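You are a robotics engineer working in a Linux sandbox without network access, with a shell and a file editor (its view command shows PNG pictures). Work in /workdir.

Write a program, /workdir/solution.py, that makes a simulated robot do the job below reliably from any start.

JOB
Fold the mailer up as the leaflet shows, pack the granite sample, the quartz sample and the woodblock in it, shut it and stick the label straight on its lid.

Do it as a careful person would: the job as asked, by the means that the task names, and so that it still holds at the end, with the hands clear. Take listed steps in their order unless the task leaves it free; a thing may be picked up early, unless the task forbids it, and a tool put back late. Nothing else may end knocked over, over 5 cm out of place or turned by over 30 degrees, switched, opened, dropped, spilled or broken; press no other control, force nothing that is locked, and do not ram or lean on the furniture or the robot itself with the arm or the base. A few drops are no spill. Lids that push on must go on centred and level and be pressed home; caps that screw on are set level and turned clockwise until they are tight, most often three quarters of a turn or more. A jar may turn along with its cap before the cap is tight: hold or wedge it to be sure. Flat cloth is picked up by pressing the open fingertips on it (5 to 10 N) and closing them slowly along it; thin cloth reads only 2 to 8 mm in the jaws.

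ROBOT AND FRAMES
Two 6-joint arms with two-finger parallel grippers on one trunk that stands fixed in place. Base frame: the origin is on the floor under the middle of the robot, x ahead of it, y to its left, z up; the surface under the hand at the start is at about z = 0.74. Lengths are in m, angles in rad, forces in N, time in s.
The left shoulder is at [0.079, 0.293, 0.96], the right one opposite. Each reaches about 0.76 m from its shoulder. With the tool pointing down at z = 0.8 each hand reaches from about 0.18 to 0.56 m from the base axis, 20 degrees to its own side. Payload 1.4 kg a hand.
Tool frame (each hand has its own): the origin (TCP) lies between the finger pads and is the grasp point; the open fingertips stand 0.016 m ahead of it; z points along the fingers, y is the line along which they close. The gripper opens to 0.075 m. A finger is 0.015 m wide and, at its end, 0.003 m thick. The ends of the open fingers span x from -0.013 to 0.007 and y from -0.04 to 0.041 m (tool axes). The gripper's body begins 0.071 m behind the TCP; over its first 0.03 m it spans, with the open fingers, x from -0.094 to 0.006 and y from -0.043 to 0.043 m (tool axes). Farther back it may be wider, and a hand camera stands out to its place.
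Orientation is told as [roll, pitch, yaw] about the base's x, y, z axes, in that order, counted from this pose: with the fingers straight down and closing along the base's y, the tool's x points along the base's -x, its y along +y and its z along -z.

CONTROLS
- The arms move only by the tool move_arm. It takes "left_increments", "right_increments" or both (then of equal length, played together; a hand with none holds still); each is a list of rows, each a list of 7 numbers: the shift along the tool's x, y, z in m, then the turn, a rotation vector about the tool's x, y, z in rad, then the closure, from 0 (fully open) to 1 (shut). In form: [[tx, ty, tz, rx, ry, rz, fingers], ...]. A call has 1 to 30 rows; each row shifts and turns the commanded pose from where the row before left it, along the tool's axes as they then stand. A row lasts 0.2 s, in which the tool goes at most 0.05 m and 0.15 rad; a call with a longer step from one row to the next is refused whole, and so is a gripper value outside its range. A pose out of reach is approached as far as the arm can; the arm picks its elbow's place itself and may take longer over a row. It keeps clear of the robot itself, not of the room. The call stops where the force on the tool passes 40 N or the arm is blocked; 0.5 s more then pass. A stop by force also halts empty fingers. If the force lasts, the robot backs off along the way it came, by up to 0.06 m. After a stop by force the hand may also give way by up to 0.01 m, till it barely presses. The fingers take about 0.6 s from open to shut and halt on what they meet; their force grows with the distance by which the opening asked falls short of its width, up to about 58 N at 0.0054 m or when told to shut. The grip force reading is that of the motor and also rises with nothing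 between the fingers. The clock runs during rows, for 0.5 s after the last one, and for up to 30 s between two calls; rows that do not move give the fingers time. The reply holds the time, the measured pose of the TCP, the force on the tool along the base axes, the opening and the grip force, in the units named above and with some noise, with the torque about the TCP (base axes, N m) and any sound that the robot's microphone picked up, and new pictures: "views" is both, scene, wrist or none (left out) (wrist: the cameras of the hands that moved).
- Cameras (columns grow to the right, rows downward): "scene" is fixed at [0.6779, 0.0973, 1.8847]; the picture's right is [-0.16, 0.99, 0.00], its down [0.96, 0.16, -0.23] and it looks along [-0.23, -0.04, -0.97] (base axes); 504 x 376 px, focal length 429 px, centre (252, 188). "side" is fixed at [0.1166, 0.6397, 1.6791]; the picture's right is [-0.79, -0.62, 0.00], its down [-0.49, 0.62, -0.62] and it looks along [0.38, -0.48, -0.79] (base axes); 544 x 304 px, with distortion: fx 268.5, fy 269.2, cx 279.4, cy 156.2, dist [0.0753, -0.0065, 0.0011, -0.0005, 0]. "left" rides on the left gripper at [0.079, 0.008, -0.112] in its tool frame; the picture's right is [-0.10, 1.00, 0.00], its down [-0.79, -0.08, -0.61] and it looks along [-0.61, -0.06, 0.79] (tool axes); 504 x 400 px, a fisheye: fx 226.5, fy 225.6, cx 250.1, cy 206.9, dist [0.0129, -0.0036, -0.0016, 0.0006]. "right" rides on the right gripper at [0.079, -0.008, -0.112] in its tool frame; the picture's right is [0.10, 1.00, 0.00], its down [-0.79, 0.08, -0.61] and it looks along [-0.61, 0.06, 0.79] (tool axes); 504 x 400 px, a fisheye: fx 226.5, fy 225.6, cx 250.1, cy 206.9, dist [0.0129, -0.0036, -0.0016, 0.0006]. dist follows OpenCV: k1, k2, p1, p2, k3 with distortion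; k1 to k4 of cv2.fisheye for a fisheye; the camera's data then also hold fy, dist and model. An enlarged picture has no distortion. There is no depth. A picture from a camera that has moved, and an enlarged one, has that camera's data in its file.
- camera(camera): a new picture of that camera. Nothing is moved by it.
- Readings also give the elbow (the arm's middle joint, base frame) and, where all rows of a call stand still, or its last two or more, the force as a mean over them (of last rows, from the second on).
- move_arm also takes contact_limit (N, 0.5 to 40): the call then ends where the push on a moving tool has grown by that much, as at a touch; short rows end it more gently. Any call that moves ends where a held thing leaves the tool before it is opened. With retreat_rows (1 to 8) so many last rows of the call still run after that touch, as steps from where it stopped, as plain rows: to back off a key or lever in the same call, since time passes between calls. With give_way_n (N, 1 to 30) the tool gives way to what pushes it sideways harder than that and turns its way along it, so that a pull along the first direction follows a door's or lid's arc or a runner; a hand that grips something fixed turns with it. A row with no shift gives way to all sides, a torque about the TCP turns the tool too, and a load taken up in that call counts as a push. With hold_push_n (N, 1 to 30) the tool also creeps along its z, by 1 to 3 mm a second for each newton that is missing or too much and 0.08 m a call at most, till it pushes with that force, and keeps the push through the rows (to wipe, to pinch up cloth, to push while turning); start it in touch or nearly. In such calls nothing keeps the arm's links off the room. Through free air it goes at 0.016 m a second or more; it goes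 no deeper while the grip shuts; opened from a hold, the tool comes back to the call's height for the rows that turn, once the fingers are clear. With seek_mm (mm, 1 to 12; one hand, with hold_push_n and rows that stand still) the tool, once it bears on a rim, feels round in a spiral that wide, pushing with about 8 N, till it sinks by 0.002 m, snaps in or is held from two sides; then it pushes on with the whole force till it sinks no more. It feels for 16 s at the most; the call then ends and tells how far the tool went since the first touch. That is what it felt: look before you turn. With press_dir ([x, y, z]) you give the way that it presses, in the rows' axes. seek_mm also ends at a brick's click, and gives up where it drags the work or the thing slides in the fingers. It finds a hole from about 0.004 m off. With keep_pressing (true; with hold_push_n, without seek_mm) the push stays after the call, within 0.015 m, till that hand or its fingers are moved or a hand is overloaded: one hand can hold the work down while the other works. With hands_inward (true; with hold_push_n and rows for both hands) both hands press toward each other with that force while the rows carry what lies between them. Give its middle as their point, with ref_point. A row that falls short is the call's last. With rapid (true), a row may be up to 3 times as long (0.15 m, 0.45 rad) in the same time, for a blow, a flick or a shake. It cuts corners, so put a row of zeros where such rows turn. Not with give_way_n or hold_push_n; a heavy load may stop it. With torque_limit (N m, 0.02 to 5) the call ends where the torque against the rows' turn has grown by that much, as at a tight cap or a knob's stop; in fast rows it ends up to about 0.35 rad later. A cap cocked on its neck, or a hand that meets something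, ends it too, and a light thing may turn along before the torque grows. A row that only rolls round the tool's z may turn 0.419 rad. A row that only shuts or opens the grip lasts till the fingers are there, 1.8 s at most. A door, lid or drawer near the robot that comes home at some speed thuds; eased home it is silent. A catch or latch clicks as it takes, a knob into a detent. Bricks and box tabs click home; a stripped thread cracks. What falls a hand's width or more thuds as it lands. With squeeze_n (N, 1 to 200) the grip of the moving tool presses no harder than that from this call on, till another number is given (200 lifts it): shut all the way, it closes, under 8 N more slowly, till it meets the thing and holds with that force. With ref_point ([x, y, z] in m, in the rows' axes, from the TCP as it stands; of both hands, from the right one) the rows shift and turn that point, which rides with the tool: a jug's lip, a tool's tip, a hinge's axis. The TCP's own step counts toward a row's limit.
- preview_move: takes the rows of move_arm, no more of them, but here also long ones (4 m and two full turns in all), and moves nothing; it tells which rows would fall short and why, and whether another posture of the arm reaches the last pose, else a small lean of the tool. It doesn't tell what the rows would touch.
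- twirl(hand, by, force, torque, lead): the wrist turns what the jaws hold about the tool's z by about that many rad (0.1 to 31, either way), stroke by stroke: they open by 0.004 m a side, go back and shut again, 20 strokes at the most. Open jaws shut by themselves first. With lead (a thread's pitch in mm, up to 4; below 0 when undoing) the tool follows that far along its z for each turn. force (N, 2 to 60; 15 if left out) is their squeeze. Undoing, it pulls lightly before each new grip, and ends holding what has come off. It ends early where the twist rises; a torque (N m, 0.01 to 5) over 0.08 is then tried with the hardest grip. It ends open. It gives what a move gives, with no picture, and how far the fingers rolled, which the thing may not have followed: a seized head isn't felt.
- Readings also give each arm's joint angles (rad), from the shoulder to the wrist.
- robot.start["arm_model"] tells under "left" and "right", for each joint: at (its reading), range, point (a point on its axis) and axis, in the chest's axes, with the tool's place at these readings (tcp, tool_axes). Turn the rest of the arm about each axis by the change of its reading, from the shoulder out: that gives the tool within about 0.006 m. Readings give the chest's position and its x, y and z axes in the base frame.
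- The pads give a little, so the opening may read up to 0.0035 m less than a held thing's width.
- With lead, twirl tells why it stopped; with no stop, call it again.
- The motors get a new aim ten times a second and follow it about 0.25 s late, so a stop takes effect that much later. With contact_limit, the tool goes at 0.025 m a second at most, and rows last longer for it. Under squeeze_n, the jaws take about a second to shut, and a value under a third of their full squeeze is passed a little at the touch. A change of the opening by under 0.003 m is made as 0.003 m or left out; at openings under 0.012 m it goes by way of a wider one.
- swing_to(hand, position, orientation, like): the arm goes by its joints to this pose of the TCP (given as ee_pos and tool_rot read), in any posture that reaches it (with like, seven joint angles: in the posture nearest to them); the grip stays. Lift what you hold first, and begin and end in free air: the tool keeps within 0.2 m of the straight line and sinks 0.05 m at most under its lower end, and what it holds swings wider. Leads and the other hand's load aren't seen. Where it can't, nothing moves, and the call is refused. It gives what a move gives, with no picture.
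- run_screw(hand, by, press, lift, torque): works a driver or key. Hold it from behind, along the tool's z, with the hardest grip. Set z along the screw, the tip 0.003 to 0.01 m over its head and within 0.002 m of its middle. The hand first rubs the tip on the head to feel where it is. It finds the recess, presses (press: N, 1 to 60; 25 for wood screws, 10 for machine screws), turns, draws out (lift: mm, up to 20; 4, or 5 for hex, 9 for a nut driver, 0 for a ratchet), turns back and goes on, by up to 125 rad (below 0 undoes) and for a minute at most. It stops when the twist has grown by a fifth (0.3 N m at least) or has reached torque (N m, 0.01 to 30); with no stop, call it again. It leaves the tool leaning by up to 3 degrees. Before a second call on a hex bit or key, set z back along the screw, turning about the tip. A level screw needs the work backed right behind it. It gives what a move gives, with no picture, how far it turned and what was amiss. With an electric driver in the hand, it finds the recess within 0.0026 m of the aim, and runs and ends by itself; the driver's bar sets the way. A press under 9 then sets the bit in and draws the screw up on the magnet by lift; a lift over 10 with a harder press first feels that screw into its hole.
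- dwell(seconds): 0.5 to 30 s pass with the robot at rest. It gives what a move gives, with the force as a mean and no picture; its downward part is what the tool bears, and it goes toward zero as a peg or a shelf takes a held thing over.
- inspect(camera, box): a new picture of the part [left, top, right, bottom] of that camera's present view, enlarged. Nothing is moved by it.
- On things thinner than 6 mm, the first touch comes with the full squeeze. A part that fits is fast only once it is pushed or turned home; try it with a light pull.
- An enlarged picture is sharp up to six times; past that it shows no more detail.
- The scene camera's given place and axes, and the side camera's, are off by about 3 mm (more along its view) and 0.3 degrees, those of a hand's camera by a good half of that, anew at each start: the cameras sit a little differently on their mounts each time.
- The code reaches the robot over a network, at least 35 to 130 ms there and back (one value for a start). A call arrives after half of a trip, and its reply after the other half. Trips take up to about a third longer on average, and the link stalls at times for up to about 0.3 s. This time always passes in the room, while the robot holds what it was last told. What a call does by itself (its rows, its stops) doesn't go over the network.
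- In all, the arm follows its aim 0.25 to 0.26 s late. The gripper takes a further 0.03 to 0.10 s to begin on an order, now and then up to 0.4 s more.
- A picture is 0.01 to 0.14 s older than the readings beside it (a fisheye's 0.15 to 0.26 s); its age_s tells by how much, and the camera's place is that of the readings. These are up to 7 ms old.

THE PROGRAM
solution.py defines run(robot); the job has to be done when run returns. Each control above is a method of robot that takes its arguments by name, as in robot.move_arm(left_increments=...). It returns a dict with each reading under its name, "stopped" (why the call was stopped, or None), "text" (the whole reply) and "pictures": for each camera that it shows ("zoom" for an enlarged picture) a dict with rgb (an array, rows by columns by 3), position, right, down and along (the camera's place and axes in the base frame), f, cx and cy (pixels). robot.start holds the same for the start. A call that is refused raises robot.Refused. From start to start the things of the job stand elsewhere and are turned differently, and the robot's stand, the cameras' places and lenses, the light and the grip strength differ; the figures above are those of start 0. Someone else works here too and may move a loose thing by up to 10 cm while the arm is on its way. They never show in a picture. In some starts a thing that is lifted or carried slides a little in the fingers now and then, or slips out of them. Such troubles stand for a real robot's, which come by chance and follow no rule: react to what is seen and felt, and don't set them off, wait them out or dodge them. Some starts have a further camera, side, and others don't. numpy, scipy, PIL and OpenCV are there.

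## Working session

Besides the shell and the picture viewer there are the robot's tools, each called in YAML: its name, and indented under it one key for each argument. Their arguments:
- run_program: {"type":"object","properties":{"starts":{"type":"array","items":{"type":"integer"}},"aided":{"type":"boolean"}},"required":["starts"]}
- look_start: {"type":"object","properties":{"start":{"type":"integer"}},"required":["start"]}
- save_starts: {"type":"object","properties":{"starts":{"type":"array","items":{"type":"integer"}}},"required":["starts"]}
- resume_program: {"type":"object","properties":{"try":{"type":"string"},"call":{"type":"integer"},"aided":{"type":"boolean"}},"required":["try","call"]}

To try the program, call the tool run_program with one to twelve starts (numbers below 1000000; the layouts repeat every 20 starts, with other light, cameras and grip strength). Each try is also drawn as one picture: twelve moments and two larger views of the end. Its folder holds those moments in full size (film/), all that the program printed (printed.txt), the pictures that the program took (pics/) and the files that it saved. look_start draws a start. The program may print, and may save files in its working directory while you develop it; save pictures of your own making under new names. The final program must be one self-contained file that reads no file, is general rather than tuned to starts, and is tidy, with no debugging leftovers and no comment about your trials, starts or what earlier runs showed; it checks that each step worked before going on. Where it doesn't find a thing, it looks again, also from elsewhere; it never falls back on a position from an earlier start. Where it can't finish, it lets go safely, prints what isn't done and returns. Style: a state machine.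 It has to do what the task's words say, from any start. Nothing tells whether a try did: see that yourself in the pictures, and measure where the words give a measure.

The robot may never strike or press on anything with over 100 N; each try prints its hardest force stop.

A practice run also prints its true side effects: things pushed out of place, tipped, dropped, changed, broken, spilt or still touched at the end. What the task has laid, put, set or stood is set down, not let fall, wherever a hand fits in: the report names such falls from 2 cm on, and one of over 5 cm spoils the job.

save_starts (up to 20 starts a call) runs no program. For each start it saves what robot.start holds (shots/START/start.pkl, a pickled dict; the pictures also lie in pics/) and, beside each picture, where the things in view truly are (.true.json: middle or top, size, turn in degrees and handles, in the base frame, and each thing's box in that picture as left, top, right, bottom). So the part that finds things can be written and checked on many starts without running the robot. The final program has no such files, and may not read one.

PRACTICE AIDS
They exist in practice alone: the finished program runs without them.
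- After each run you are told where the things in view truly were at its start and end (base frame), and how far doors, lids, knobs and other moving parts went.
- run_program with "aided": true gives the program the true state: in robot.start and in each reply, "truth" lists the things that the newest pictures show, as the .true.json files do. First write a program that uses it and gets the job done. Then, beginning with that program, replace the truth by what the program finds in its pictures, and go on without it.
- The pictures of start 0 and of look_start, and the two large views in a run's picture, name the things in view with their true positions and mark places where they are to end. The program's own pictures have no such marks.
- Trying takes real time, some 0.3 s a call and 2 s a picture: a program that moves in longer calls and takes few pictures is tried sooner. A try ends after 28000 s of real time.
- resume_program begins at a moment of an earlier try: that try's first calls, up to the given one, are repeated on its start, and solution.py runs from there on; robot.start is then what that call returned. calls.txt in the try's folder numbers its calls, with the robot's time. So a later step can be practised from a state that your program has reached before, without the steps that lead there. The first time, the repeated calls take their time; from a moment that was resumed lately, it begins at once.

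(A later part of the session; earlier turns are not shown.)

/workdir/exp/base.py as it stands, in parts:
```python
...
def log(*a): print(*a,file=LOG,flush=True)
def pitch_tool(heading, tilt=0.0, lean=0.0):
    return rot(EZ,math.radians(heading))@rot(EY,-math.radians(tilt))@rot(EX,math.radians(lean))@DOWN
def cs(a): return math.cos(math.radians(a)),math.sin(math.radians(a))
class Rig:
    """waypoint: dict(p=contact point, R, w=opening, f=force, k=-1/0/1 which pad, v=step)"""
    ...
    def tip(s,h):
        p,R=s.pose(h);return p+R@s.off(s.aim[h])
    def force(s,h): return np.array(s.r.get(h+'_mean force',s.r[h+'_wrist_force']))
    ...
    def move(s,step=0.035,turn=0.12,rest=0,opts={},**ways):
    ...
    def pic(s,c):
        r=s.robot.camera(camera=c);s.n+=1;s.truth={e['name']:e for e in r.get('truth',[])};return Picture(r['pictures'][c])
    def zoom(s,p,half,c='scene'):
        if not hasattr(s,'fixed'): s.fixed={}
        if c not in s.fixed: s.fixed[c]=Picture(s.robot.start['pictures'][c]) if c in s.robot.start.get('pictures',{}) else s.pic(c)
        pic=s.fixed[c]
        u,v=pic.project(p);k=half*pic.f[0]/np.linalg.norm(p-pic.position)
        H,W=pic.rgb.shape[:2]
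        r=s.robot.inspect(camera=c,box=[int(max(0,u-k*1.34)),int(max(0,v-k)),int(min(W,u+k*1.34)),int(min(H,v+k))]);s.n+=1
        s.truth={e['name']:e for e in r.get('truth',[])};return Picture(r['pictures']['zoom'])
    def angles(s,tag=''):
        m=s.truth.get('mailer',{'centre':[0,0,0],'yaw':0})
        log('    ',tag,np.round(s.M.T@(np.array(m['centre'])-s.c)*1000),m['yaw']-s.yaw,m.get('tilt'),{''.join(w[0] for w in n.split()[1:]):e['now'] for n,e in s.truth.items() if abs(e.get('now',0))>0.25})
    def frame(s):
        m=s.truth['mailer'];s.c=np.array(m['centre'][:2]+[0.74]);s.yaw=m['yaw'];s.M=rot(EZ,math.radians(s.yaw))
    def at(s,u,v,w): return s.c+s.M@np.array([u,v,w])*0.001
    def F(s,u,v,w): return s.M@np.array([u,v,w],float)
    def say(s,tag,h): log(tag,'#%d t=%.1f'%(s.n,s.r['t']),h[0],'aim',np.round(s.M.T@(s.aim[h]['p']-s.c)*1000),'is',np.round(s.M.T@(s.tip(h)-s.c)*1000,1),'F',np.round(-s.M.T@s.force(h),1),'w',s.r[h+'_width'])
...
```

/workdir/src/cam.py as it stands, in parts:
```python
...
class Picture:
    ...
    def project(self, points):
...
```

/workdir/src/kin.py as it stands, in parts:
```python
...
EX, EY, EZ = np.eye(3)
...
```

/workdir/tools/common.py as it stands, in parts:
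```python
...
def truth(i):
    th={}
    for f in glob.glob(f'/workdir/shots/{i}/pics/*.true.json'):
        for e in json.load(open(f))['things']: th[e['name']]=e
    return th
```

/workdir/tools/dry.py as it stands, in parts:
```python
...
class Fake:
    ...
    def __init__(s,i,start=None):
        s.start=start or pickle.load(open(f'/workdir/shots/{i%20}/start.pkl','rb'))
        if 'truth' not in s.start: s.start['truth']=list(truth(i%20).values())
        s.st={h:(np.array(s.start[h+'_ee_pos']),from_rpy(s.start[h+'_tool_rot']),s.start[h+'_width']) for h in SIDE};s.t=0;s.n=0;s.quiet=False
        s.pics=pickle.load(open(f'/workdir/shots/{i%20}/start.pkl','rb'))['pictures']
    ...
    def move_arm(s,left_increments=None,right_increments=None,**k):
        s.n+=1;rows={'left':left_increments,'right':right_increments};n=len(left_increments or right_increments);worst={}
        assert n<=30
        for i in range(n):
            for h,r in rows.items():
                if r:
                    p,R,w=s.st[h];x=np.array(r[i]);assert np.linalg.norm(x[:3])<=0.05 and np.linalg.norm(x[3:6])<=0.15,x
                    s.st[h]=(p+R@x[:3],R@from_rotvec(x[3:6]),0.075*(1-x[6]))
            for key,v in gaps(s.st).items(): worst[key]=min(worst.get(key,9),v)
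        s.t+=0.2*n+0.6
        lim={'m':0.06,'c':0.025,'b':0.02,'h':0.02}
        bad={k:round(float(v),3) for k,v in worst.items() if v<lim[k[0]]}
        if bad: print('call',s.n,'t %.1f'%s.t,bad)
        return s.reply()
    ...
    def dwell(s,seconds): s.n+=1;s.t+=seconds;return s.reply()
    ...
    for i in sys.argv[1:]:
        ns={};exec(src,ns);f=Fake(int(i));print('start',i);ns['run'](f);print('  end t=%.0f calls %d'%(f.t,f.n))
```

View /workdir/runs/009_start17/film.png

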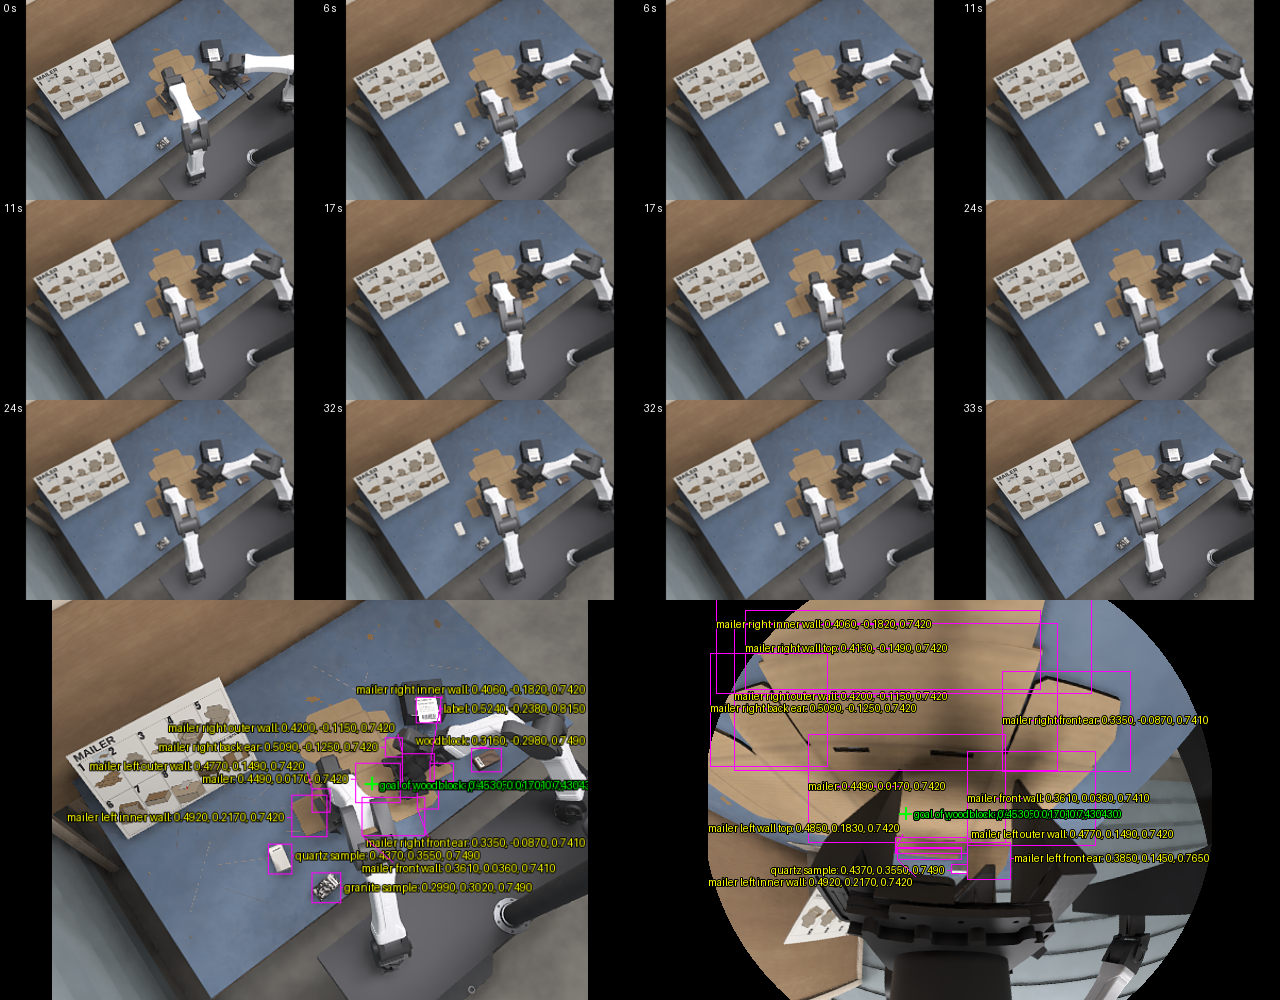

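```bash
cd /workdir; cat > exp/flap.py <<'E'
Z=np.zeros(3)
class Flap:
    def __init__(s,g,hinge,inw,L,name):
        s.h=g.at(*hinge,1.5);s.inw=g.F(*inw,0);s.L=L;s.name='mailer '+name;s.g=g
    def P(s,d,z): return s.h-s.inw*d*0.001+EZ*(z-1.5)*0.001
    def arc(s,a,r,dz=0,off=0): c,n=cs(a);return s.P(r*c+off*n,1.5+r*n+dz-off*c)
    def frc(s,a,n,t): c,k=cs(a);return s.inw*(n*c+t*k)+EZ*(-n*k+t*c)
    def tool(s,side,tilt=0,yaw=0,lean=8):
        """side=+1: heading is inward turned by +90"""
        H=math.degrees(math.atan2(s.inw[1],s.inw[0]))+90*side
        R=pitch_tool(H+yaw*side,tilt,-lean*side)
        return R,-np.sign(R[:,1]@s.inw)
    def now(s,h):
        g=s.g
        for c in (h,'zoom'):
            g.pic(c) if c!='zoom' else g.zoom(s.arc(45,s.L/2),0.05)
            if s.name in g.truth: g.angles();return g.truth[s.name]['now']
        g.angles('unseen');return None
def hold(g,o,uv,R,F=25): return [dict(p=g.at(*uv,120),R=R,w=0.075,k=0,f=Z),dict(p=g.at(*uv,15)),dict(p=g.at(*uv,2),v=0.004),dict(f=[0,0,-F],n=4)]
def pry(g,h,fl,R,k,N,T,top,first={},shrink=0):
    L=fl.L
    g.move(**{h:[dict(p=fl.P(L+8,100),R=R,w=0.075,k=k,f=Z),dict(p=fl.P(L+8,15)),dict(p=fl.P(L+8,0),v=0.004),dict(f=[0,0,-4])]},**first,rest=2)
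    g.say('down',h);z=(g.tip(h)[2]-0.74)*1000
    g.move(**{h:[dict(p=fl.P(L,z),f=fl.frc(0,N+1,-2),n=4)]},rest=2);g.say('edge',h)
    g.move(**{h:[dict(p=fl.arc(a,L-shrink*(a/top)**2,z-1.5),f=fl.frc(a,N,T),n=1) for a in np.linspace(0,top,9)]},rest=2);g.say('lift',h);a1=fl.now(h)
    g.move(**{h:[dict(p=fl.arc(top,L+12,-3),f=Z,n=3)]});a2=fl.now(h)
    log('PRY',fl.name,a1,a2)
    return a2 or 0
def catch(g,h,fl,a0):
    L=fl.L;e=L*math.sin(math.radians(a0));d=min(15,e-1)
    return [dict(p=fl.P(L+10,e-d+1),f=Z),dict(p=fl.arc(a0,L,-d),f=fl.frc(a0,2,0),v=0.01)]+[dict(p=fl.arc(a,L,-d),f=fl.frc(a,2,0.5)) for a in np.linspace(a0,50,5)[1:]]
E
cat > exp/e8.py <<'E'
def run(robot):
    g=Rig(robot)
    g.truth={e['name']:e for e in robot.start['truth']};g.frame()
    H=g.yaw+90
    def series(h,fl,a0,tops,r,T):
        way=catch(g,h,fl,a0);a0=55
        for top in tops:
            g.move(**{h:way+[dict(p=fl.arc(a,r,0,1.5),f=fl.frc(a,0,T*min(1.5,a/90))) for a in np.linspace(a0,top,int((top-a0)/12)+2)]},step=0.015,rest=2);g.say('held',h);fl.now(h)
            a0=0.58*top-30
            g.move(**{h:[dict(p=fl.arc(a,r+(8 if a<50 else 0),0,1.5),f=Z) for a in np.linspace(top,a0,6)]},step=0.03);g.say('free',h);fl.now(h);way=[]
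        return a0
    if abs(g.yaw+74)<2:
        h,o='right','left';fl=Flap(g,(35,-59),(0,1),63,'front wall');R,k=fl.tool(1,20,12)
        first={o:hold(g,o,(-60,0),pitch_tool(H-90,35))}
        for i in range(3):
            a=pry(g,h,fl,R,k,5,1.5,40,first);first={}
            if a>6: break
        else: return
        series(h,fl,a,[90],48,2)
        g.move(**{o:[dict(f=Z,n=2),dict(p=g.at(-60,0,30)),dict(p=g.at(-190,0,30))]+hold(g,o,(-190,0),pitch_tool(H-90,35))[1:]})
        for top in (140,165,180):
            g.move(**{h:[dict(p=fl.arc(a,48,0,1.5),f=fl.frc(a,0,2*min(1.5,a/90))) for a in np.linspace(40,top,10)]},step=0.015,rest=2);g.say('held',h);fl.now(h)
            g.move(**{h:[dict(p=fl.arc(a,48,0,1.5),f=Z) for a in np.linspace(top,45,6)]},step=0.03);g.say('free',h);fl.now(h)
    elif abs(g.yaw+70)<2:
        h,o='left','right';fl=Flap(g,(-103.3,0),(1,0),131.2,'left outer wall');R,k=fl.tool(1,0,0)
        first={o:hold(g,o,(60,0),pitch_tool(H+90,30))}
        for i in range(3):
            a=pry(g,h,fl,R,k,4,0.5,20,first,shrink=3);first={}
            if a>2: break
        else: return
        L=fl.L
        g.move(**{h:[dict(p=fl.P(L+10,2),f=Z),dict(p=fl.P(L-1,2),f=fl.frc(0,2,0),v=0.01)]+[dict(p=fl.arc(a,L-a/15,-8),f=fl.frc(a,1.5,0.5)) for a in np.linspace(8,50,6)]},rest=2);g.say('50',h);fl.now(h)
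        g.move(**{h:[dict(p=fl.arc(60,100,0,1.5),f=Z),dict(p=fl.arc(70,70,0,1.5)),dict(p=fl.arc(90,60,0,1.5),f=fl.frc(90,0,2))]},step=0.015,rest=2);g.say('90',h);fl.now(h)
        g.move(**{h:[dict(p=fl.arc(60,100,0,1.5),f=Z),dict(p=fl.arc(35,150))]});fl.now(h)
    elif abs(g.yaw+102)<2:
        h,o='left','right';fl=Flap(g,(-99.8,-85),(1,0),55.2,'left front ear');R,k=fl.tool(1,10,12)
        first={o:hold(g,o,(75,-20),pitch_tool(H+90,35))}
        for i in range(3):
            a=pry(g,h,fl,R,k,4,0.5,40,first);first={}
            if a>6: break
        else: return
        series(h,fl,a,[150,180],40,1)
        g.move(**{h:[dict(p=fl.arc(a,40,0,1.5),f=fl.frc(a,0,3*a/180)) for a in np.linspace(70,180,10)]},step=0.015,rest=2);fl.now(h);robot.dwell(seconds=10);g.n+=1
        g.move(**{h:[dict(p=fl.arc(a,40,0,1.5),f=Z) for a in np.linspace(180,60,6)]},step=0.03);g.say('after 10s',h);fl.now(h)
        g.move(**{h:[dict(p=fl.P(20,80)),dict(p=fl.P(-30,80)),dict(p=fl.arc(125,40))]+[dict(p=fl.arc(a,40,0,-4),f=fl.frc(a,0,-1)) for a in np.linspace(110,30,8)]},step=0.015,rest=2);g.say('reverse',h);fl.now(h)
        g.move(**{h:[dict(p=fl.arc(a,42,0,-4),f=Z) for a in np.linspace(30,115,6)]},step=0.03);g.say('free',h);fl.now(h)
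    else:
        h,o='left','right';fl=Flap(g,(-99.8,85),(1,0),55.2,'left back ear');R,k=fl.tool(1,0,0)
        first={o:hold(g,o,(60,0),pitch_tool(H+90,35))}
        for i in range(3):
            a=pry(g,h,fl,R,k,4,0.5,40,first);first={}
            if a>6: break
        else: return
        series(h,fl,a,[165],40,1)
        def ear(al,r,d): c,s=cs(al);return g.at(-101,59+r*c-d*s,1.5+r*s+d*c)
        g.move(**{h:[dict(p=fl.P(40,90)),dict(p=ear(0,28,90),R=pitch_tool(H,0),k=0,w=0.05),dict(p=ear(0,28,32)),dict(w=0.0,n=4)]},rest=2);g.say('grasp',h)
        for lo,hi in ((0,45),(45,90)):
            g.move(**{h:[dict(p=ear(a,28,32),R=pitch_tool(H,a*0.45)) for a in np.linspace(lo,hi,8)]},rest=2);g.say('crank',h);g.pic(h);g.angles();g.zoom(g.at(0,120,80),0.15);g.angles()
        g.move(**{h:[dict(w=0.04,n=3),dict(p=g.at(-101,-30,150))]});g.pic(h);g.angles();g.zoom(g.at(0,120,80),0.15);g.angles()
E
cat src/kin.py src/cam.py exp/base.py exp/flap.py exp/e8.py > solution.py
sed -i "s/def now(s,h):/def now(s,h):\n        if hasattr(s.g.robot,'quiet'): return 15/" exp/flap.py; cat src/kin.py src/cam.py exp/base.py exp/flap.py exp/e8.py > solution.py; python3 tools/dry.py 12 2 17 3
```

```text
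start 12
call 7 t 22.0 {'hh': 0.003}
  end t=38 calls 13
start 2
call 1 t 6.6 {'camr': 0.002}
call 2 t 8.4 {'camr': 0.002}
call 3 t 11.2 {'camr': 0.002}
call 4 t 12.4 {'camr': 0.002}
call 5 t 15.4 {'camr': 0.002}
call 6 t 18.2 {'camr': 0.002}
call 7 t 19.8 {'camr': 0.002}
  end t=20 calls 7
start 17
call 1 t 5.8 {'camr': 0.022}
call 2 t 7.6 {'camr': 0.022}
call 3 t 10.4 {'camr': 0.022}
call 4 t 11.6 {'camr': 0.022}
call 5 t 16.2 {'camr': 0.022}
call 6 t 18.0 {'camr': 0.022}
call 7 t 21.4 {'camr': 0.022}
call 8 t 23.2 {'camr': 0.022}
call 9 t 26.2 {'camr': 0.022}
call 11 t 38.0 {'camr': 0.022}
call 12 t 42.8 {'camr': 0.022}
call 13 t 44.6 {'camr': 0.022}
  end t=45 calls 13
start 3
call 1 t 5.6 {'ml': -9.0, 'camr': 0.022}
call 2 t 7.4 {'ml': -9.0, 'camr': 0.022}
call 3 t 10.2 {'ml': -9.0, 'camr': 0.022}
call 4 t 11.4 {'ml': -9.0, 'camr': 0.022}
call 5 t 16.4 {'ml': -9.0, 'camr': 0.022}
call 6 t 18.2 {'ml': -9.0, 'camr': 0.022}
call 7 t 21.2 {'ml': -9.0, 'camr': 0.022}
call 8 t 23.8 {'ml': -9.0, 'camr': 0.022}
call 11 t 26.4 {'camr': 0.022}
call 14 t 28.4 {'camr': 0.022}
  end t=28 calls 16
```

```bash
cd /workdir; python3 - <<'E'
s=open('tools/dry.py').read()
s=s.replace("""        ns={};exec(src,ns);f=Fake(int(i));print('start',i);ns['run'](f);print('  end t=%.0f calls %d'%(f.t,f.n))""",
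"""        for real in (1,0):
            ns={};exec(src,ns);f=Fake(int(i));f.real=real;print('start',i,'real' if real else 'commanded')
            if real: ns['pushed']=lambda h,p,R,a,b:(p,R)
            ns['run'](f)
        print('  end t=%.0f calls %d'%(f.t,f.n))""")
s=s.replace("if v<lim[k[0]]}","if v<lim[k[0]] and (s.real or k[0]!='c')}")
open('tools/dry.py','w').write(s)
E
python3 tools/dry.py 12 2 17 8
```

```text
start 12 real
call 1 t 6.2 {'hh': 0.0}
call 2 t 8.0 {'hh': 0.001}
call 3 t 10.8 {'hh': 0.001}
call 4 t 12.0 {'hh': 0.007}
call 5 t 15.8 {'hh': 0.001}
call 6 t 17.6 {'hh': 0.002}
call 7 t 21.4 {'hh': 0.003}
start 12 commanded
call 7 t 22.0 {'hh': 0.003}
  end t=38 calls 13
start 2 real
start 2 commanded
  end t=20 calls 7
start 17 real
call 5 t 16.2 {'hh': 0.014}
call 6 t 18.0 {'hh': 0.014}
call 7 t 21.4 {'hh': 0.013}
call 8 t 23.2 {'hh': 0.013}
call 9 t 26.2 {'hh': 0.013}
call 11 t 38.0 {'hh': 0.013}
start 17 commanded
  end t=45 calls 13
start 8 real
call 5 t 17.0 {'hh': 0.014}
call 6 t 18.8 {'hh': 0.015}
call 14 t 29.0 {'bodyl': 0.013}
start 8 commanded
call 14 t 29.0 {'bodyl': 0.013}
  end t=29 calls 16
```

```bash
cd /workdir; sed -i "s/Flap(g,(35,-59),(0,1),63,'front wall');R,k=fl.tool(1,20,12)/Flap(g,(45,-59),(0,1),63,'front wall');R,k=fl.tool(1,28,10)/; s/hold(g,o,(-60,0),pitch_tool(H-90,35))/hold(g,o,(-70,15),pitch_tool(H-90,40))/; s/g.at(-60,0,30)/g.at(-70,15,30)/; s/abs(g.yaw+102)<2:/abs(g.yaw+102)<2:/; s/hold(g,o,(75,-20)/hold(g,o,(85,-20)/; s/hold(g,o,(60,0),pitch_tool(H+90,35))/hold(g,o,(85,10),pitch_tool(H+90,35))/; s/g.at(-101,-30,150)/g.at(-101,-10,150)/" exp/e8.py; cat src/kin.py src/cam.py exp/base.py exp/flap.py exp/e8.py > solution.py; python3 tools/dry.py 12 17 8
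```

```text
start 12 real
start 12 commanded
  end t=38 calls 13
start 17 real
start 17 commanded
  end t=45 calls 13
start 8 real
start 8 commanded
  end t=29 calls 16
```

run_program:
  starts: [12,2,17,8]
  aided: true

```text
start 12: the program ran to its end; ended at 37 s after 13 calls; force stops 0; side effects: sample box left inner is still touched; picture: runs/010_start12/film.png
truly, at the start (base frame, m): mailer middle [0.426, 0.05, 0.741], turned -74.0 degrees; granite sample middle [0.358, 0.374, 0.749], turned 96.0 degrees; mailer inside top [0.43, 0.052, 0.743], turned -74.0 degrees; quartz sample middle [0.451, 0.307, 0.749], turned 0.0 degrees; woodblock middle [0.331, -0.282, 0.749], turned -76.0 degrees; label middle [0.525, -0.244, 0.815], turned -72.0 degrees; mailer left front ear middle [0.305, 0.147, 0.741], turned to -0.0 degrees (shut 90.0, open 0.0); mailer left outer wall middle [0.389, 0.18, 0.741], turned to -0.0 degrees (shut 90.0, open 0.0); mailer left wall top middle [0.379, 0.214, 0.741], turned to 0.0 degrees (shut 90.0, open 0.0); mailer left inner wall middle [0.37, 0.247, 0.741], turned to 0.0 degrees (shut 90.0, open 0.0); mailer front wall middle [0.339, 0.026, 0.741], turned to 0.0 degrees (shut 90.0, open 0.0); mailer right front ear middle [0.375, -0.095, 0.741], turned to -0.0 degrees (shut 90.0, open 0.0); mailer left back ear middle [0.477, 0.196, 0.741], turned to 0.0 degrees (shut 90.0, open 0.0); mailer back wall middle [0.513, 0.075, 0.741], turned to -0.0 degrees (shut 90.0, open 0.0); mailer right outer wall middle [0.463, -0.079, 0.741], turned to -0.0 degrees (shut 90.0, open 0.0); mailer right wall top middle [0.473, -0.113, 0.741], turned to 0.0 degrees (shut 90.0, open 0.0)
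truly, at the end (base frame, m): mailer middle [0.435, 0.048, 0.742], turned -71.0 degrees; granite sample middle [0.358, 0.374, 0.749], turned 96.0 degrees; mailer inside top [0.439, 0.05, 0.743], turned -71.0 degrees; quartz sample middle [0.451, 0.307, 0.749], turned 0.0 degrees; woodblock middle [0.331, -0.282, 0.749], turned -76.0 degrees; label middle [0.525, -0.244, 0.815], turned -72.0 degrees; mailer left inner wall middle [0.368, 0.241, 0.741], turned to 0.9 degrees (shut 90.0, open 0.0); mailer left wall top middle [0.379, 0.209, 0.741], turned to -0.8 degrees (shut 90.0, open 0.0); mailer front wall middle [0.35, 0.018, 0.742], turned to 0.2 degrees (shut 90.0, open 0.0); mailer left outer wall middle [0.391, 0.176, 0.742], turned to -0.1 degrees (shut 90.0, open 0.0); mailer right front ear middle [0.393, -0.1, 0.742], turned to -0.0 degrees (shut 90.0, open 0.0); mailer left back ear middle [0.478, 0.197, 0.742], turned to 0.1 degrees (shut 90.0, open 0.0); mailer right outer wall middle [0.48, -0.079, 0.742], turned to 0.2 degrees (shut 90.0, open 0.0); mailer left front ear middle [0.309, 0.138, 0.742], turned to 0.0 degrees (shut 90.0, open 0.0); mailer right wall top middle [0.492, -0.112, 0.742], turned to -0.0 degrees (shut 90.0, open 0.0); mailer back wall middle [0.521, 0.079, 0.742], turned to 0.1 degrees (shut 90.0, open 0.0)
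truly, parts that move: mailer left front ear turns from 90 (shut) to 0 (open) degrees: -0 at the start, -0 to -0 on the way, 0 at the end; mailer left outer wall turns from 90 (shut) to 0 (open) degrees: -0 at the start, -0.1 to 0.5 on the way, -0.1 at the end; mailer left wall top turns from 90 (shut) to 0 (open) degrees: 0 at the start, -0.8 to 0 on the way, -0.8 at the end; mailer left inner wall turns from 90 (shut) to 0 (open) degrees: 0 at the start, 0 to 0.9 on the way, 0.9 at the end; mailer front wall turns from 90 (shut) to 0 (open) degrees: 0 at the start, -0.1 to 0.2 on the way, 0.2 at the end; mailer right front ear turns from 90 (shut) to 0 (open) degrees: -0 at the start, -0 to -0 on the way, -0 at the end; mailer left back ear turns from 90 (shut) to 0 (open) degrees: 0 at the start, 0 to 0.1 on the way, 0.1 at the end; mailer back wall turns from 90 (shut) to 0 (open) degrees: -0 at the start, -0 to 0.2 on the way, 0.1 at the end

start 2: the program ran to its end; ended at 20 s after 7 calls; force stops 0; side effects: sample box is still touched; picture: runs/010_start2/film.png
truly, at the start (base frame, m): mailer middle [0.415, 0.061, 0.741], turned -70.0 degrees; granite sample middle [0.54, 0.474, 0.749], turned 45.0 degrees; mailer inside top [0.418, 0.063, 0.743], turned -70.0 degrees; quartz sample middle [0.612, 0.324, 0.749], turned 15.0 degrees; woodblock middle [0.342, -0.261, 0.749], turned -23.0 degrees; label middle [0.596, -0.253, 0.815], turned -88.0 degrees; mailer right front ear middle [0.373, -0.088, 0.741], turned to -0.0 degrees (shut 90.0, open 0.0); mailer front wall middle [0.33, 0.031, 0.741], turned to 0.0 degrees (shut 90.0, open 0.0); mailer right outer wall middle [0.46, -0.066, 0.741], turned to -0.0 degrees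 (shut 90.0, open 0.0); mailer right wall top middle [0.472, -0.099, 0.741], turned to 0.0 degrees (shut 90.0, open 0.0); mailer right inner wall middle [0.484, -0.131, 0.741], turned to 0.0 degrees (shut 90.0, open 0.0); mailer right back ear middle [0.541, -0.027, 0.741], turned to 0.0 degrees (shut 90.0, open 0.0); mailer left front ear middle [0.288, 0.15, 0.741], turned to -0.0 degrees (shut 90.0, open 0.0); mailer back wall middle [0.5, 0.092, 0.741], turned to -0.0 degrees (shut 90.0, open 0.0); mailer left inner wall middle [0.345, 0.253, 0.741], turned to 0.0 degrees (shut 90.0, open 0.0); mailer left outer wall middle [0.369, 0.188, 0.741], turned to -0.0 degrees (shut 90.0, open 0.0)
truly, at the end (base frame, m): mailer middle [0.415, 0.061, 0.741], turned -70.0 degrees; granite sample middle [0.54, 0.474, 0.749], turned 45.0 degrees; mailer inside top [0.418, 0.063, 0.743], turned -70.0 degrees; quartz sample middle [0.612, 0.324, 0.749], turned 15.0 degrees; woodblock middle [0.342, -0.261, 0.749], turned -23.0 degrees; label middle [0.596, -0.253, 0.815], turned -88.0 degrees; mailer right outer wall middle [0.46, -0.066, 0.741], turned to 0.0 degrees (shut 90.0, open 0.0); mailer left inner wall middle [0.345, 0.253, 0.742], turned to 0.2 degrees (shut 90.0, open 0.0); mailer right wall top middle [0.472, -0.099, 0.742], turned to -0.0 degrees (shut 90.0, open 0.0); mailer right back ear middle [0.541, -0.027, 0.741], turned to 0.0 degrees (shut 90.0, open 0.0); mailer left wall top middle [0.357, 0.221, 0.742], turned to 0.1 degrees (shut 90.0, open 0.0); mailer back wall middle [0.5, 0.092, 0.742], turned to -0.0 degrees (shut 90.0, open 0.0); mailer right front ear middle [0.373, -0.088, 0.742], turned to 0.0 degrees (shut 90.0, open 0.0); mailer front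 wall middle [0.33, 0.031, 0.742], turned to 0.0 degrees (shut 90.0, open 0.0); mailer left outer wall middle [0.369, 0.188, 0.742], turned to 0.1 degrees (shut 90.0, open 0.0); mailer right inner wall middle [0.484, -0.131, 0.742], turned to -0.0 degrees (shut 90.0, open 0.0)
truly, parts that move: mailer right front ear turns from 90 (shut) to 0 (open) degrees: -0 at the start, -0 to -0 on the way, 0 at the end; mailer front wall turns from 90 (shut) to 0 (open) degrees: 0 at the start, 0 to 0 on the way, 0 at the end; mailer right outer wall turns from 90 (shut) to 0 (open) degrees: -0 at the start, -0 to -0 on the way, 0 at the end; mailer right wall top turns from 90 (shut) to 0 (open) degrees: 0 at the start, 0 to 0 on the way, -0 at the end; mailer right inner wall turns from 90 (shut) to 0 (open) degrees: 0 at the start, 0 to 0 on the way, -0 at the end; mailer right back ear turns from 90 (shut) to 0 (open) degrees: 0 at the start, 0 to 0 on the way, 0 at the end; mailer left front ear turns from 90 (shut) to 0 (open) degrees: -0 at the start, -0 to -0 on the way, 0 at the end; mailer back wall turns from 90 (shut) to 0 (open) degrees: -0 at the start, -0 to -0 on the way, -0 at the end

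start 17: the program ran to its end; ended at 45 s after 13 calls; force stops 0; side effects: sample box is still touched; picture: runs/010_start17/film.png
truly, at the start (base frame, m): mailer middle [0.449, 0.017, 0.741], turned -102.0 degrees; granite sample middle [0.299, 0.302, 0.749], turned 5.0 degrees; mailer inside top [0.453, 0.017, 0.743], turned -102.0 degrees; quartz sample middle [0.437, 0.355, 0.749], turned 76.0 degrees; woodblock middle [0.316, -0.298, 0.749], turned 171.0 degrees; label middle [0.524, -0.238, 0.815], turned -121.0 degrees; mailer left front ear middle [0.388, 0.16, 0.741], turned to -0.0 degrees (shut 90.0, open 0.0); mailer right front ear middle [0.335, -0.087, 0.741], turned to -0.0 degrees (shut 90.0, open 0.0); mailer left outer wall middle [0.477, 0.149, 0.741], turned to -0.0 degrees (shut 90.0, open 0.0); mailer left wall top middle [0.485, 0.183, 0.741], turned to 0.0 degrees (shut 90.0, open 0.0); mailer front wall middle [0.361, 0.036, 0.741], turned to 0.0 degrees (shut 90.0, open 0.0); mailer left inner wall middle [0.492, 0.217, 0.741], turned to 0.0 degrees (shut 90.0, open 0.0); mailer right outer wall middle [0.42, -0.115, 0.741], turned to -0.0 degrees (shut 90.0, open 0.0); mailer right wall top middle [0.413, -0.149, 0.741], turned to 0.0 degrees (shut 90.0, open 0.0); mailer right inner wall middle [0.406, -0.182, 0.741], turned to 0.0 degrees (shut 90.0, open 0.0); mailer left back ear middle [0.563, 0.122, 0.741], turned to 0.0 degrees (shut 90.0, open 0.0)
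truly, at the end (base frame, m): mailer middle [0.449, 0.017, 0.741], turned -102.0 degrees; granite sample middle [0.299, 0.302, 0.749], turned 5.0 degrees; mailer inside top [0.453, 0.016, 0.743], turned -102.0 degrees; quartz sample middle [0.437, 0.355, 0.749], turned 76.0 degrees; woodblock middle [0.316, -0.298, 0.749], turned 171.0 degrees; label middle [0.524, -0.238, 0.815], turned -121.0 degrees; mailer right outer wall middle [0.42, -0.115, 0.742], turned to 0.1 degrees (shut 90.0, open 0.0); mailer front wall middle [0.361, 0.036, 0.742], turned to 0.0 degrees (shut 90.0, open 0.0); mailer left front ear middle [0.385, 0.144, 0.766], turned to 66.9 degrees (shut 90.0, open 0.0); mailer right wall top middle [0.413, -0.149, 0.742], turned to -0.0 degrees (shut 90.0, open 0.0); mailer right front ear middle [0.335, -0.087, 0.742], turned to 0.0 degrees (shut 90.0, open 0.0); mailer right inner wall middle [0.406, -0.182, 0.742], turned to -0.0 degrees (shut 90.0, open 0.0); mailer right back ear middle [0.509, -0.125, 0.741], turned to 0.0 degrees (shut 90.0, open 0.0); mailer left outer wall middle [0.477, 0.149, 0.742], turned to -0.0 degrees (shut 90.0, open 0.0); mailer back wall middle [0.537, -0.002, 0.742], turned to -0.0 degrees (shut 90.0, open 0.0); mailer left wall top middle [0.485, 0.183, 0.742], turned to -0.0 degrees (shut 90.0, open 0.0)
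truly, parts that move: mailer left front ear turns from 90 (shut) to 0 (open) degrees: -0 at the start, -0 to 172 on the way, 66.9 at the end; mailer right front ear turns from 90 (shut) to 0 (open) degrees: -0 at the start, -0 to -0 on the way, 0 at the end; mailer left outer wall turns from 90 (shut) to 0 (open) degrees: -0 at the start, -0 to -0 on the way, -0 at the end; mailer left wall top turns from 90 (shut) to 0 (open) degrees: 0 at the start, 0 to 0 on the way, -0 at the end; mailer front wall turns from 90 (shut) to 0 (open) degrees: 0 at the start, 0 to 0.1 on the way, 0 at the end; mailer left inner wall turns from 90 (shut) to 0 (open) degrees: 0 at the start, 0 to 0 on the way, -0 at the end; mailer right outer wall turns from 90 (shut) to 0 (open) degrees: -0 at the start, -0 to 0.1 on the way, 0.1 at the end; mailer right wall top turns from 90 (shut) to 0 (open) degrees: 0 at the start, 0 to 0 on the way, -0 at the end

start 8: the program ran to its end; ended at 30 s after 16 calls; force stops 0; side effects: sample box is still touched; picture: runs/010_start8/film.png
truly, at the start (base frame, m): mailer middle [0.34, 0.088, 0.741], turned -82.0 degrees; granite sample middle [0.36, 0.367, 0.749], turned 77.0 degrees; mailer inside top [0.344, 0.089, 0.743], turned -82.0 degrees; quartz sample middle [0.473, 0.328, 0.749], turned -34.0 degrees; woodblock middle [0.359, -0.371, 0.749], turned 57.0 degrees; label middle [0.478, -0.317, 0.815], turned -82.0 degrees; mailer left front ear middle [0.234, 0.201, 0.741], turned to -0.0 degrees (shut 90.0, open 0.0); mailer left outer wall middle [0.321, 0.222, 0.741], turned to -0.0 degrees (shut 90.0, open 0.0); mailer front wall middle [0.25, 0.076, 0.741], turned to -0.0 degrees (shut 90.0,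 open 0.0); mailer left wall top middle [0.316, 0.256, 0.741], turned to 0.0 degrees (shut 90.0, open 0.0); mailer right front ear middle [0.269, -0.049, 0.741], turned to -0.0 degrees (shut 90.0, open 0.0); mailer left inner wall middle [0.311, 0.29, 0.741], turned to 0.0 degrees (shut 90.0, open 0.0); mailer left back ear middle [0.41, 0.226, 0.741], turned to 0.0 degrees (shut 90.0, open 0.0); mailer back wall middle [0.43, 0.101, 0.741], turned to -0.0 degrees (shut 90.0, open 0.0); mailer right wall top middle [0.363, -0.08, 0.741], turned to 0.0 degrees (shut 90.0, open 0.0); mailer right outer wall middle [0.359, -0.046, 0.741], turned to -0.0 degrees (shut 90.0, open 0.0)
truly, at the end (base frame, m): mailer middle [0.34, 0.089, 0.741], turned -82.0 degrees; granite sample middle [0.36, 0.367, 0.749], turned 77.0 degrees; mailer inside top [0.344, 0.089, 0.743], turned -82.0 degrees; quartz sample middle [0.473, 0.328, 0.749], turned -34.0 degrees; woodblock middle [0.359, -0.371, 0.749], turned 57.0 degrees; label middle [0.478, -0.317, 0.815], turned -82.0 degrees; mailer right outer wall middle [0.359, -0.045, 0.742], turned to 0.1 degrees (shut 90.0, open 0.0); mailer right wall top middle [0.364, -0.08, 0.742], turned to -0.0 degrees (shut 90.0, open 0.0); mailer right back ear middle [0.446, -0.024, 0.742], turned to 0.1 degrees (shut 90.0, open 0.0); mailer right front ear middle [0.27, -0.049, 0.742], turned to 0.0 degrees (shut 90.0, open 0.0); mailer right inner wall middle [0.369, -0.114, 0.742], turned to -0.0 degrees (shut 90.0, open 0.0); mailer back wall middle [0.43, 0.101, 0.741], turned to 0.0 degrees (shut 90.0, open 0.0); mailer front wall middle [0.251, 0.076, 0.742], turned to -0.0 degrees (shut 90.0, open 0.0); mailer right lid wing middle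 [0.535, 0.0, 0.742], turned to 0.0 degrees (shut 90.0, open 0.0); mailer left outer wall middle [0.322, 0.222, 0.742], turned to -0.0 degrees (shut 90.0, open 0.0); mailer left front ear middle [0.235, 0.201, 0.742], turned to -0.0 degrees (shut 90.0, open 0.0)
truly, parts that move: mailer left front ear turns from 90 (shut) to 0 (open) degrees: -0 at the start, -0 to -0 on the way, -0 at the end; mailer left outer wall turns from 90 (shut) to 0 (open) degrees: -0 at the start, -0 to -0 on the way, -0 at the end; mailer front wall turns from 90 (shut) to 0 (open) degrees: -0 at the start, -0 to -0 on the way, -0 at the end; mailer left wall top turns from 90 (shut) to 0 (open) degrees: 0 at the start, 0 to 0 on the way, -0 at the end; mailer right front ear turns from 90 (shut) to 0 (open) degrees: -0 at the start, -0 to -0 on the way, 0 at the end; mailer left inner wall turns from 90 (shut) to 0 (open) degrees: 0 at the start, 0 to 0 on the way, -0 at the end; mailer left back ear turns from 90 (shut) to 0 (open) degrees: 0 at the start, 0 to 1.2 on the way, -0 at the end; mailer back wall turns from 90 (shut) to 0 (open) degrees: -0 at the start, -0 to -0 on the way, 0 at the end
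```

```bash
cd /workdir; for d in runs/010_*; do echo == $d; cat $d/log.txt; done
```

```text
== runs/010_start12
down #1 t=6.0 r aim [  45. -130.    0.] is [  44.8 -129.2    5.5] F [-0.6  0.3 -7.9] w 0.075
edge #2 t=7.8 r aim [  45. -122.    5.] is [  55.2 -109.9    6.5] F [-1.9  4.5 -2. ] w 0.075
lift #3 t=10.6 r aim [  45. -107.   46.] is [ 43.9 -70.1  51. ] F [-0.1  0.2  0.2] w 0.075
PRY mailer front wall 15 15
held #5 t=15.7 r aim [ 45. -61.  49.] is [ 42.6 -44.4  54.8] F [-0.2  1.6 -0.3] w 0.075
free #6 t=17.5 r aim [  45. -111.   21.] is [  44.7 -110.    21.9] F [ 0.3 -1.2  0.3] w 0.075
held #8 t=24.9 r aim [ 45. -23.  34.] is [ 47.4 -11.5  31.5] F [-0.4  1.8 -0.2] w 0.075
free #9 t=26.7 r aim [ 45. -94.  34.] is [ 46.4 -95.2  32.5] F [ 1.  -3.   0.7] w 0.075
held #10 t=29.9 r aim [ 45. -13.  15.] is [ 48.3 -12.5   8.9] F [ 0.3  0.7 -0.6] w 0.075
free #11 t=31.6 r aim [ 45. -94.  34.] is [ 44.4 -95.8  31.9] F [ 0.8 -2.1  1.2] w 0.075
held #12 t=35.6 r aim [ 45. -11.   3.] is [ 46.6 -12.6   7.6] F [-1.   1.5 -4.5] w 0.075
free #13 t=37.4 r aim [ 45. -94.  34.] is [ 44.5 -95.4  32.9] F [-0.  -1.1  0.5] w 0.075
== runs/010_start17
down #1 t=5.8 l aim [-163.  -85.    0.] is [-163.4  -86.9    0.1] F [ 0.1 -0.2 -1.3] w 0.0751
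edge #2 t=7.6 l aim [-155.  -85.    0.] is [-155.1  -86.9    0.2] F [ 5.9 -0.2 -2.2] w 0.0751
lift #3 t=10.4 l aim [-142.  -85.   36.] is [-145.8  -86.7   32.8] F [ 3.8 -0.1 -0.6] w 0.0751
PRY mailer left front ear 15 15
held #5 t=16.2 l aim [-66. -85.  23.] is [-66.  -84.9  23. ] F [ 1.3  0.8 -0.6] w 0.0751
free #6 t=18.0 l aim [-123.  -85.   34.] is [-122.4  -86.6   33.7] F [ 0.2  1.1 -1.3] w 0.0751
held #7 t=21.5 l aim [-60. -85.   3.] is [-60.1 -86.    9. ] F [ 0.2  0.3 -4.5] w 0.0751
free #8 t=23.3 l aim [-112.  -85.   40.] is [-112.3  -86.2   38.4] F [ 0.9 -0.4 -0.4] w 0.0751
after 10s #11 t=38.6 l aim [-121.  -85.   35.] is [-120.3  -86.6   34.4] F [ 0.6 -1.1 -0.3] w 0.0751
reverse #12 t=43.4 l aim [-132.  -85.   25.] is [-132.   -87.7   25.8] F [-0.3 -0.2 -0.6] w 0.0751
free #13 t=45.2 l aim [-78. -85.  38.] is [-78.4 -86.5  38.6] F [ 0.2  1.2 -0.9] w 0.0751
== runs/010_start2
down #1 t=6.6 l aim [-242.    0.    0.] is [-243.     0.8   -0.3] F [ 0.1 -0.3 -2. ] w 0.075
edge #2 t=8.4 l aim [-234.   -0.   -0.] is [-232.8    0.3    0.1] F [ 5.6  0.5 -0.2] w 0.075
lift #3 t=11.2 l aim [-224.   -0.   44.] is [-223.7    0.6   42.9] F [4.7 0.3 0.1] w 0.075
PRY mailer left outer wall 15 15
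50 #5 t=15.4 l aim [-185.   -0.   91.] is [-179.8    1.    88.7] F [0.3 0.1 0.4] w 0.075
90 #6 t=18.1 l aim [-105.    0.   61.] is [-93.2   2.7  63.5] F [ 1.   1.  -0.3] w 0.075
== runs/010_start8
down #1 t=6.2 l aim [-163.   85.    0.] is [-162.8   86.2   -0.4] F [-0.1 -0.8 -4. ] w 0.0749
edge #2 t=7.9 l aim [-155.   85.   -0.] is [-155.1   84.7   -0.1] F [ 5.7 -0.7 -2.1] w 0.0749
lift #3 t=10.7 l aim [-142.   85.   35.] is [-127.6   85.7   28.6] F [0.5 0.2 0.4] w 0.0749
PRY mailer left back ear 15 15
held #5 t=16.9 l aim [-62.  85.  13.] is [-60.   84.5  11.3] F [ 0.1  0.4 -0.4] w 0.0749
free #6 t=18.6 l aim [-118.   85.   37.] is [-118.8   84.3   35.6] F [0.2 0.3 0.6] w 0.0749
grasp #7 t=22.2 l aim [-101.   87.   33.] is [-101.    86.7   34.6] F [0.3 0.2 0. ] w 0.0
crank #8 t=24.7 l aim [-101.   56.   44.] is [-99.7  56.   43.5] F [-0.2 -1.   0.8] w 0.0
      [-1.  0.  2.] 0.0 0 {}
      [-1.  0.  2.] 0.0 0 {}
crank #11 t=27.4 l aim [-101.   27.   29.] is [-100.2   28.    30.3] F [ 0.1 -0.1 -0.2] w 0.0
      [-1.  0.  2.] 0.0 0 {}
      [-1.  0.  2.] 0.0 0 {}
      [-1.  0.  1.] 0.0 0 {}
      [-1.  0.  1.] 0.0 0 {}
```

```bash
cd /workdir; sed -i "s/if hasattr(s.g.robot,'quiet'): return 15/if 'dry' in s.g.robot.start: return 15/" exp/flap.py; sed -i "s/s.t=0;s.n=0;s.quiet=False/s.t=0;s.n=0;s.start['dry']=1/" tools/dry.py
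cat > exp/e9.py <<'E'
VAR=[(2,8,0,0),(6,8,0,0),(2,8,10,12),(6,8,10,12),(2,20,0,0),(6,20,0,0),(2,20,10,12),(6,20,10,12),(4,35,0,0),(4,8,10,-12),(4,8,-10,-12),(4,8,0,25)]
def run(robot):
    g=Rig(robot)
    g.truth={e['name']:e for e in robot.start['truth']};g.frame()
    H=g.yaw+90;Y=lambda y:abs(g.yaw-y)<1.5
    if Y(-102): h,o,side='left','right',1;fl=Flap(g,(-99.8,-85),(1,0),55.2,'left front ear');hd=hold(g,o,(85,-40),pitch_tool(H+90,35),22)
    if Y(-82): h,o,side='left','right',1;fl=Flap(g,(-99.8,85),(1,0),55.2,'left back ear');hd=hold(g,o,(85,30),pitch_tool(H+90,35),22)
    if Y(-74): h,o,side='left','right',1;fl=Flap(g,(-103.3,0),(1,0),131.2,'left inner wall');hd=hold(g,o,(60,0),pitch_tool(H+90,35),22)
    if Y(-70): h,o,side='right','left',1;fl=Flap(g,(30,-59),(0,1),63,'front wall');hd=hold(g,o,(10,60),pitch_tool(H-90,35),22)
    if Y(-84): h,o,side='right','left',-1;fl=Flap(g,(103.3,0),(-1,0),131.2,'right inner wall');hd=hold(g,o,(-60,0),pitch_tool(H-90,35),22)
    L=fl.L;first={o:hd}
    for i,(N,lean,tilt,yaw) in enumerate(VAR):
        R,k=fl.tool(side,tilt,yaw,lean)
        way=[dict(p=fl.P(L+10,100),R=R,w=0.075,k=k,f=Z),dict(p=fl.P(L+10,15))] if first else [dict(p=fl.P(L+12,14),f=Z,n=2),dict(R=R,k=k)]
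        g.move(**{h:way+[dict(p=fl.P(L+9,0),v=0.005),dict(f=[0,0,-5])]},**first,rest=2);first={}
        z=(g.tip(h)[2]-0.74)*1000;s='%s z %.1f Fz %.1f'%((N,lean,tilt,yaw),z,-g.force(h)[2])
        g.move(**{h:[dict(p=fl.P(L,z),f=fl.frc(0,N,-2),n=4)]},rest=2)
        st=lambda:'d %.1f z %.1f N %.1f Fz %.1f'%(-(g.tip(h)-fl.h)@fl.inw*1000-L,(g.tip(h)[2]-0.74)*1000,-g.force(h)@fl.inw,-g.force(h)[2])
        s+=' | '+st()
        if i in (1,3):
            pic=g.pic(h);u,v=pic.project(g.tip(h));robot.inspect(camera=h,box=[int(u-42),int(v-33),int(u+42),int(v+33)]);g.n+=1;s+=' #%d'%g.n
        g.move(**{h:[dict(p=fl.P(L-72/L,z+12),f=fl.frc(0,N,0),n=4)]},rest=2);s+=' | '+st()
        g.pic(h);e=g.truth.get(fl.name);m=g.truth.get('mailer')
        log(s,'=>',e and (e['now'],round(e['centre'][2]*1000-741.5,1)),m and np.round(g.M.T@(np.array(m['centre'])-g.c)*1000))
        if m and 'dry' not in robot.start and False: pass
E
cat src/kin.py src/cam.py exp/base.py exp/flap.py exp/e9.py > solution.py; python3 tools/dry.py 17 8 12 2 18 | awk '!/^call/ || NR%6==0'
```

```text
start 17 real
start 17 commanded
  end t=79 calls 52
start 8 real
start 8 commanded
  end t=80 calls 52
start 12 real
start 12 commanded
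  end t=80 calls 52
start 2 real
call 42 t 64.6 {'hh': 0.018}
start 2 commanded
call 9 t 15.8 {'hh': -0.012}
call 19 t 28.2 {'hh': 0.002}
call 27 t 40.6 {'hh': 0.008}
call 37 t 56.0 {'hh': 0.019}
call 47 t 72.8 {'hh': -0.024}
  end t=80 calls 52
start 18 real
call 1 t 6.0 {'mr': -9.0}
call 46 t 70.8 {'mr': -9.0}
start 18 commanded
call 9 t 15.6 {'mr': 0.021}
  end t=80 calls 52
```

```bash
cd /workdir; sed -i "s/if Y(-84)/if Y(-106)/; s/hold(g,o,(10,60),pitch_tool(H-90,35),22)/hold(g,o,(0,115),pitch_tool(H-90,35),22)/" exp/e9.py; cat src/kin.py src/cam.py exp/base.py exp/flap.py exp/e9.py > solution.py; python3 tools/dry.py 2 3 | awk '!/^call/ || NR%4==0'
```

```text
start 2 real
start 2 commanded
call 9 t 15.8 {'hh': 0.016}
call 47 t 72.8 {'hh': 0.016}
  end t=80 calls 52
start 3 real
start 3 commanded
  end t=80 calls 52
```

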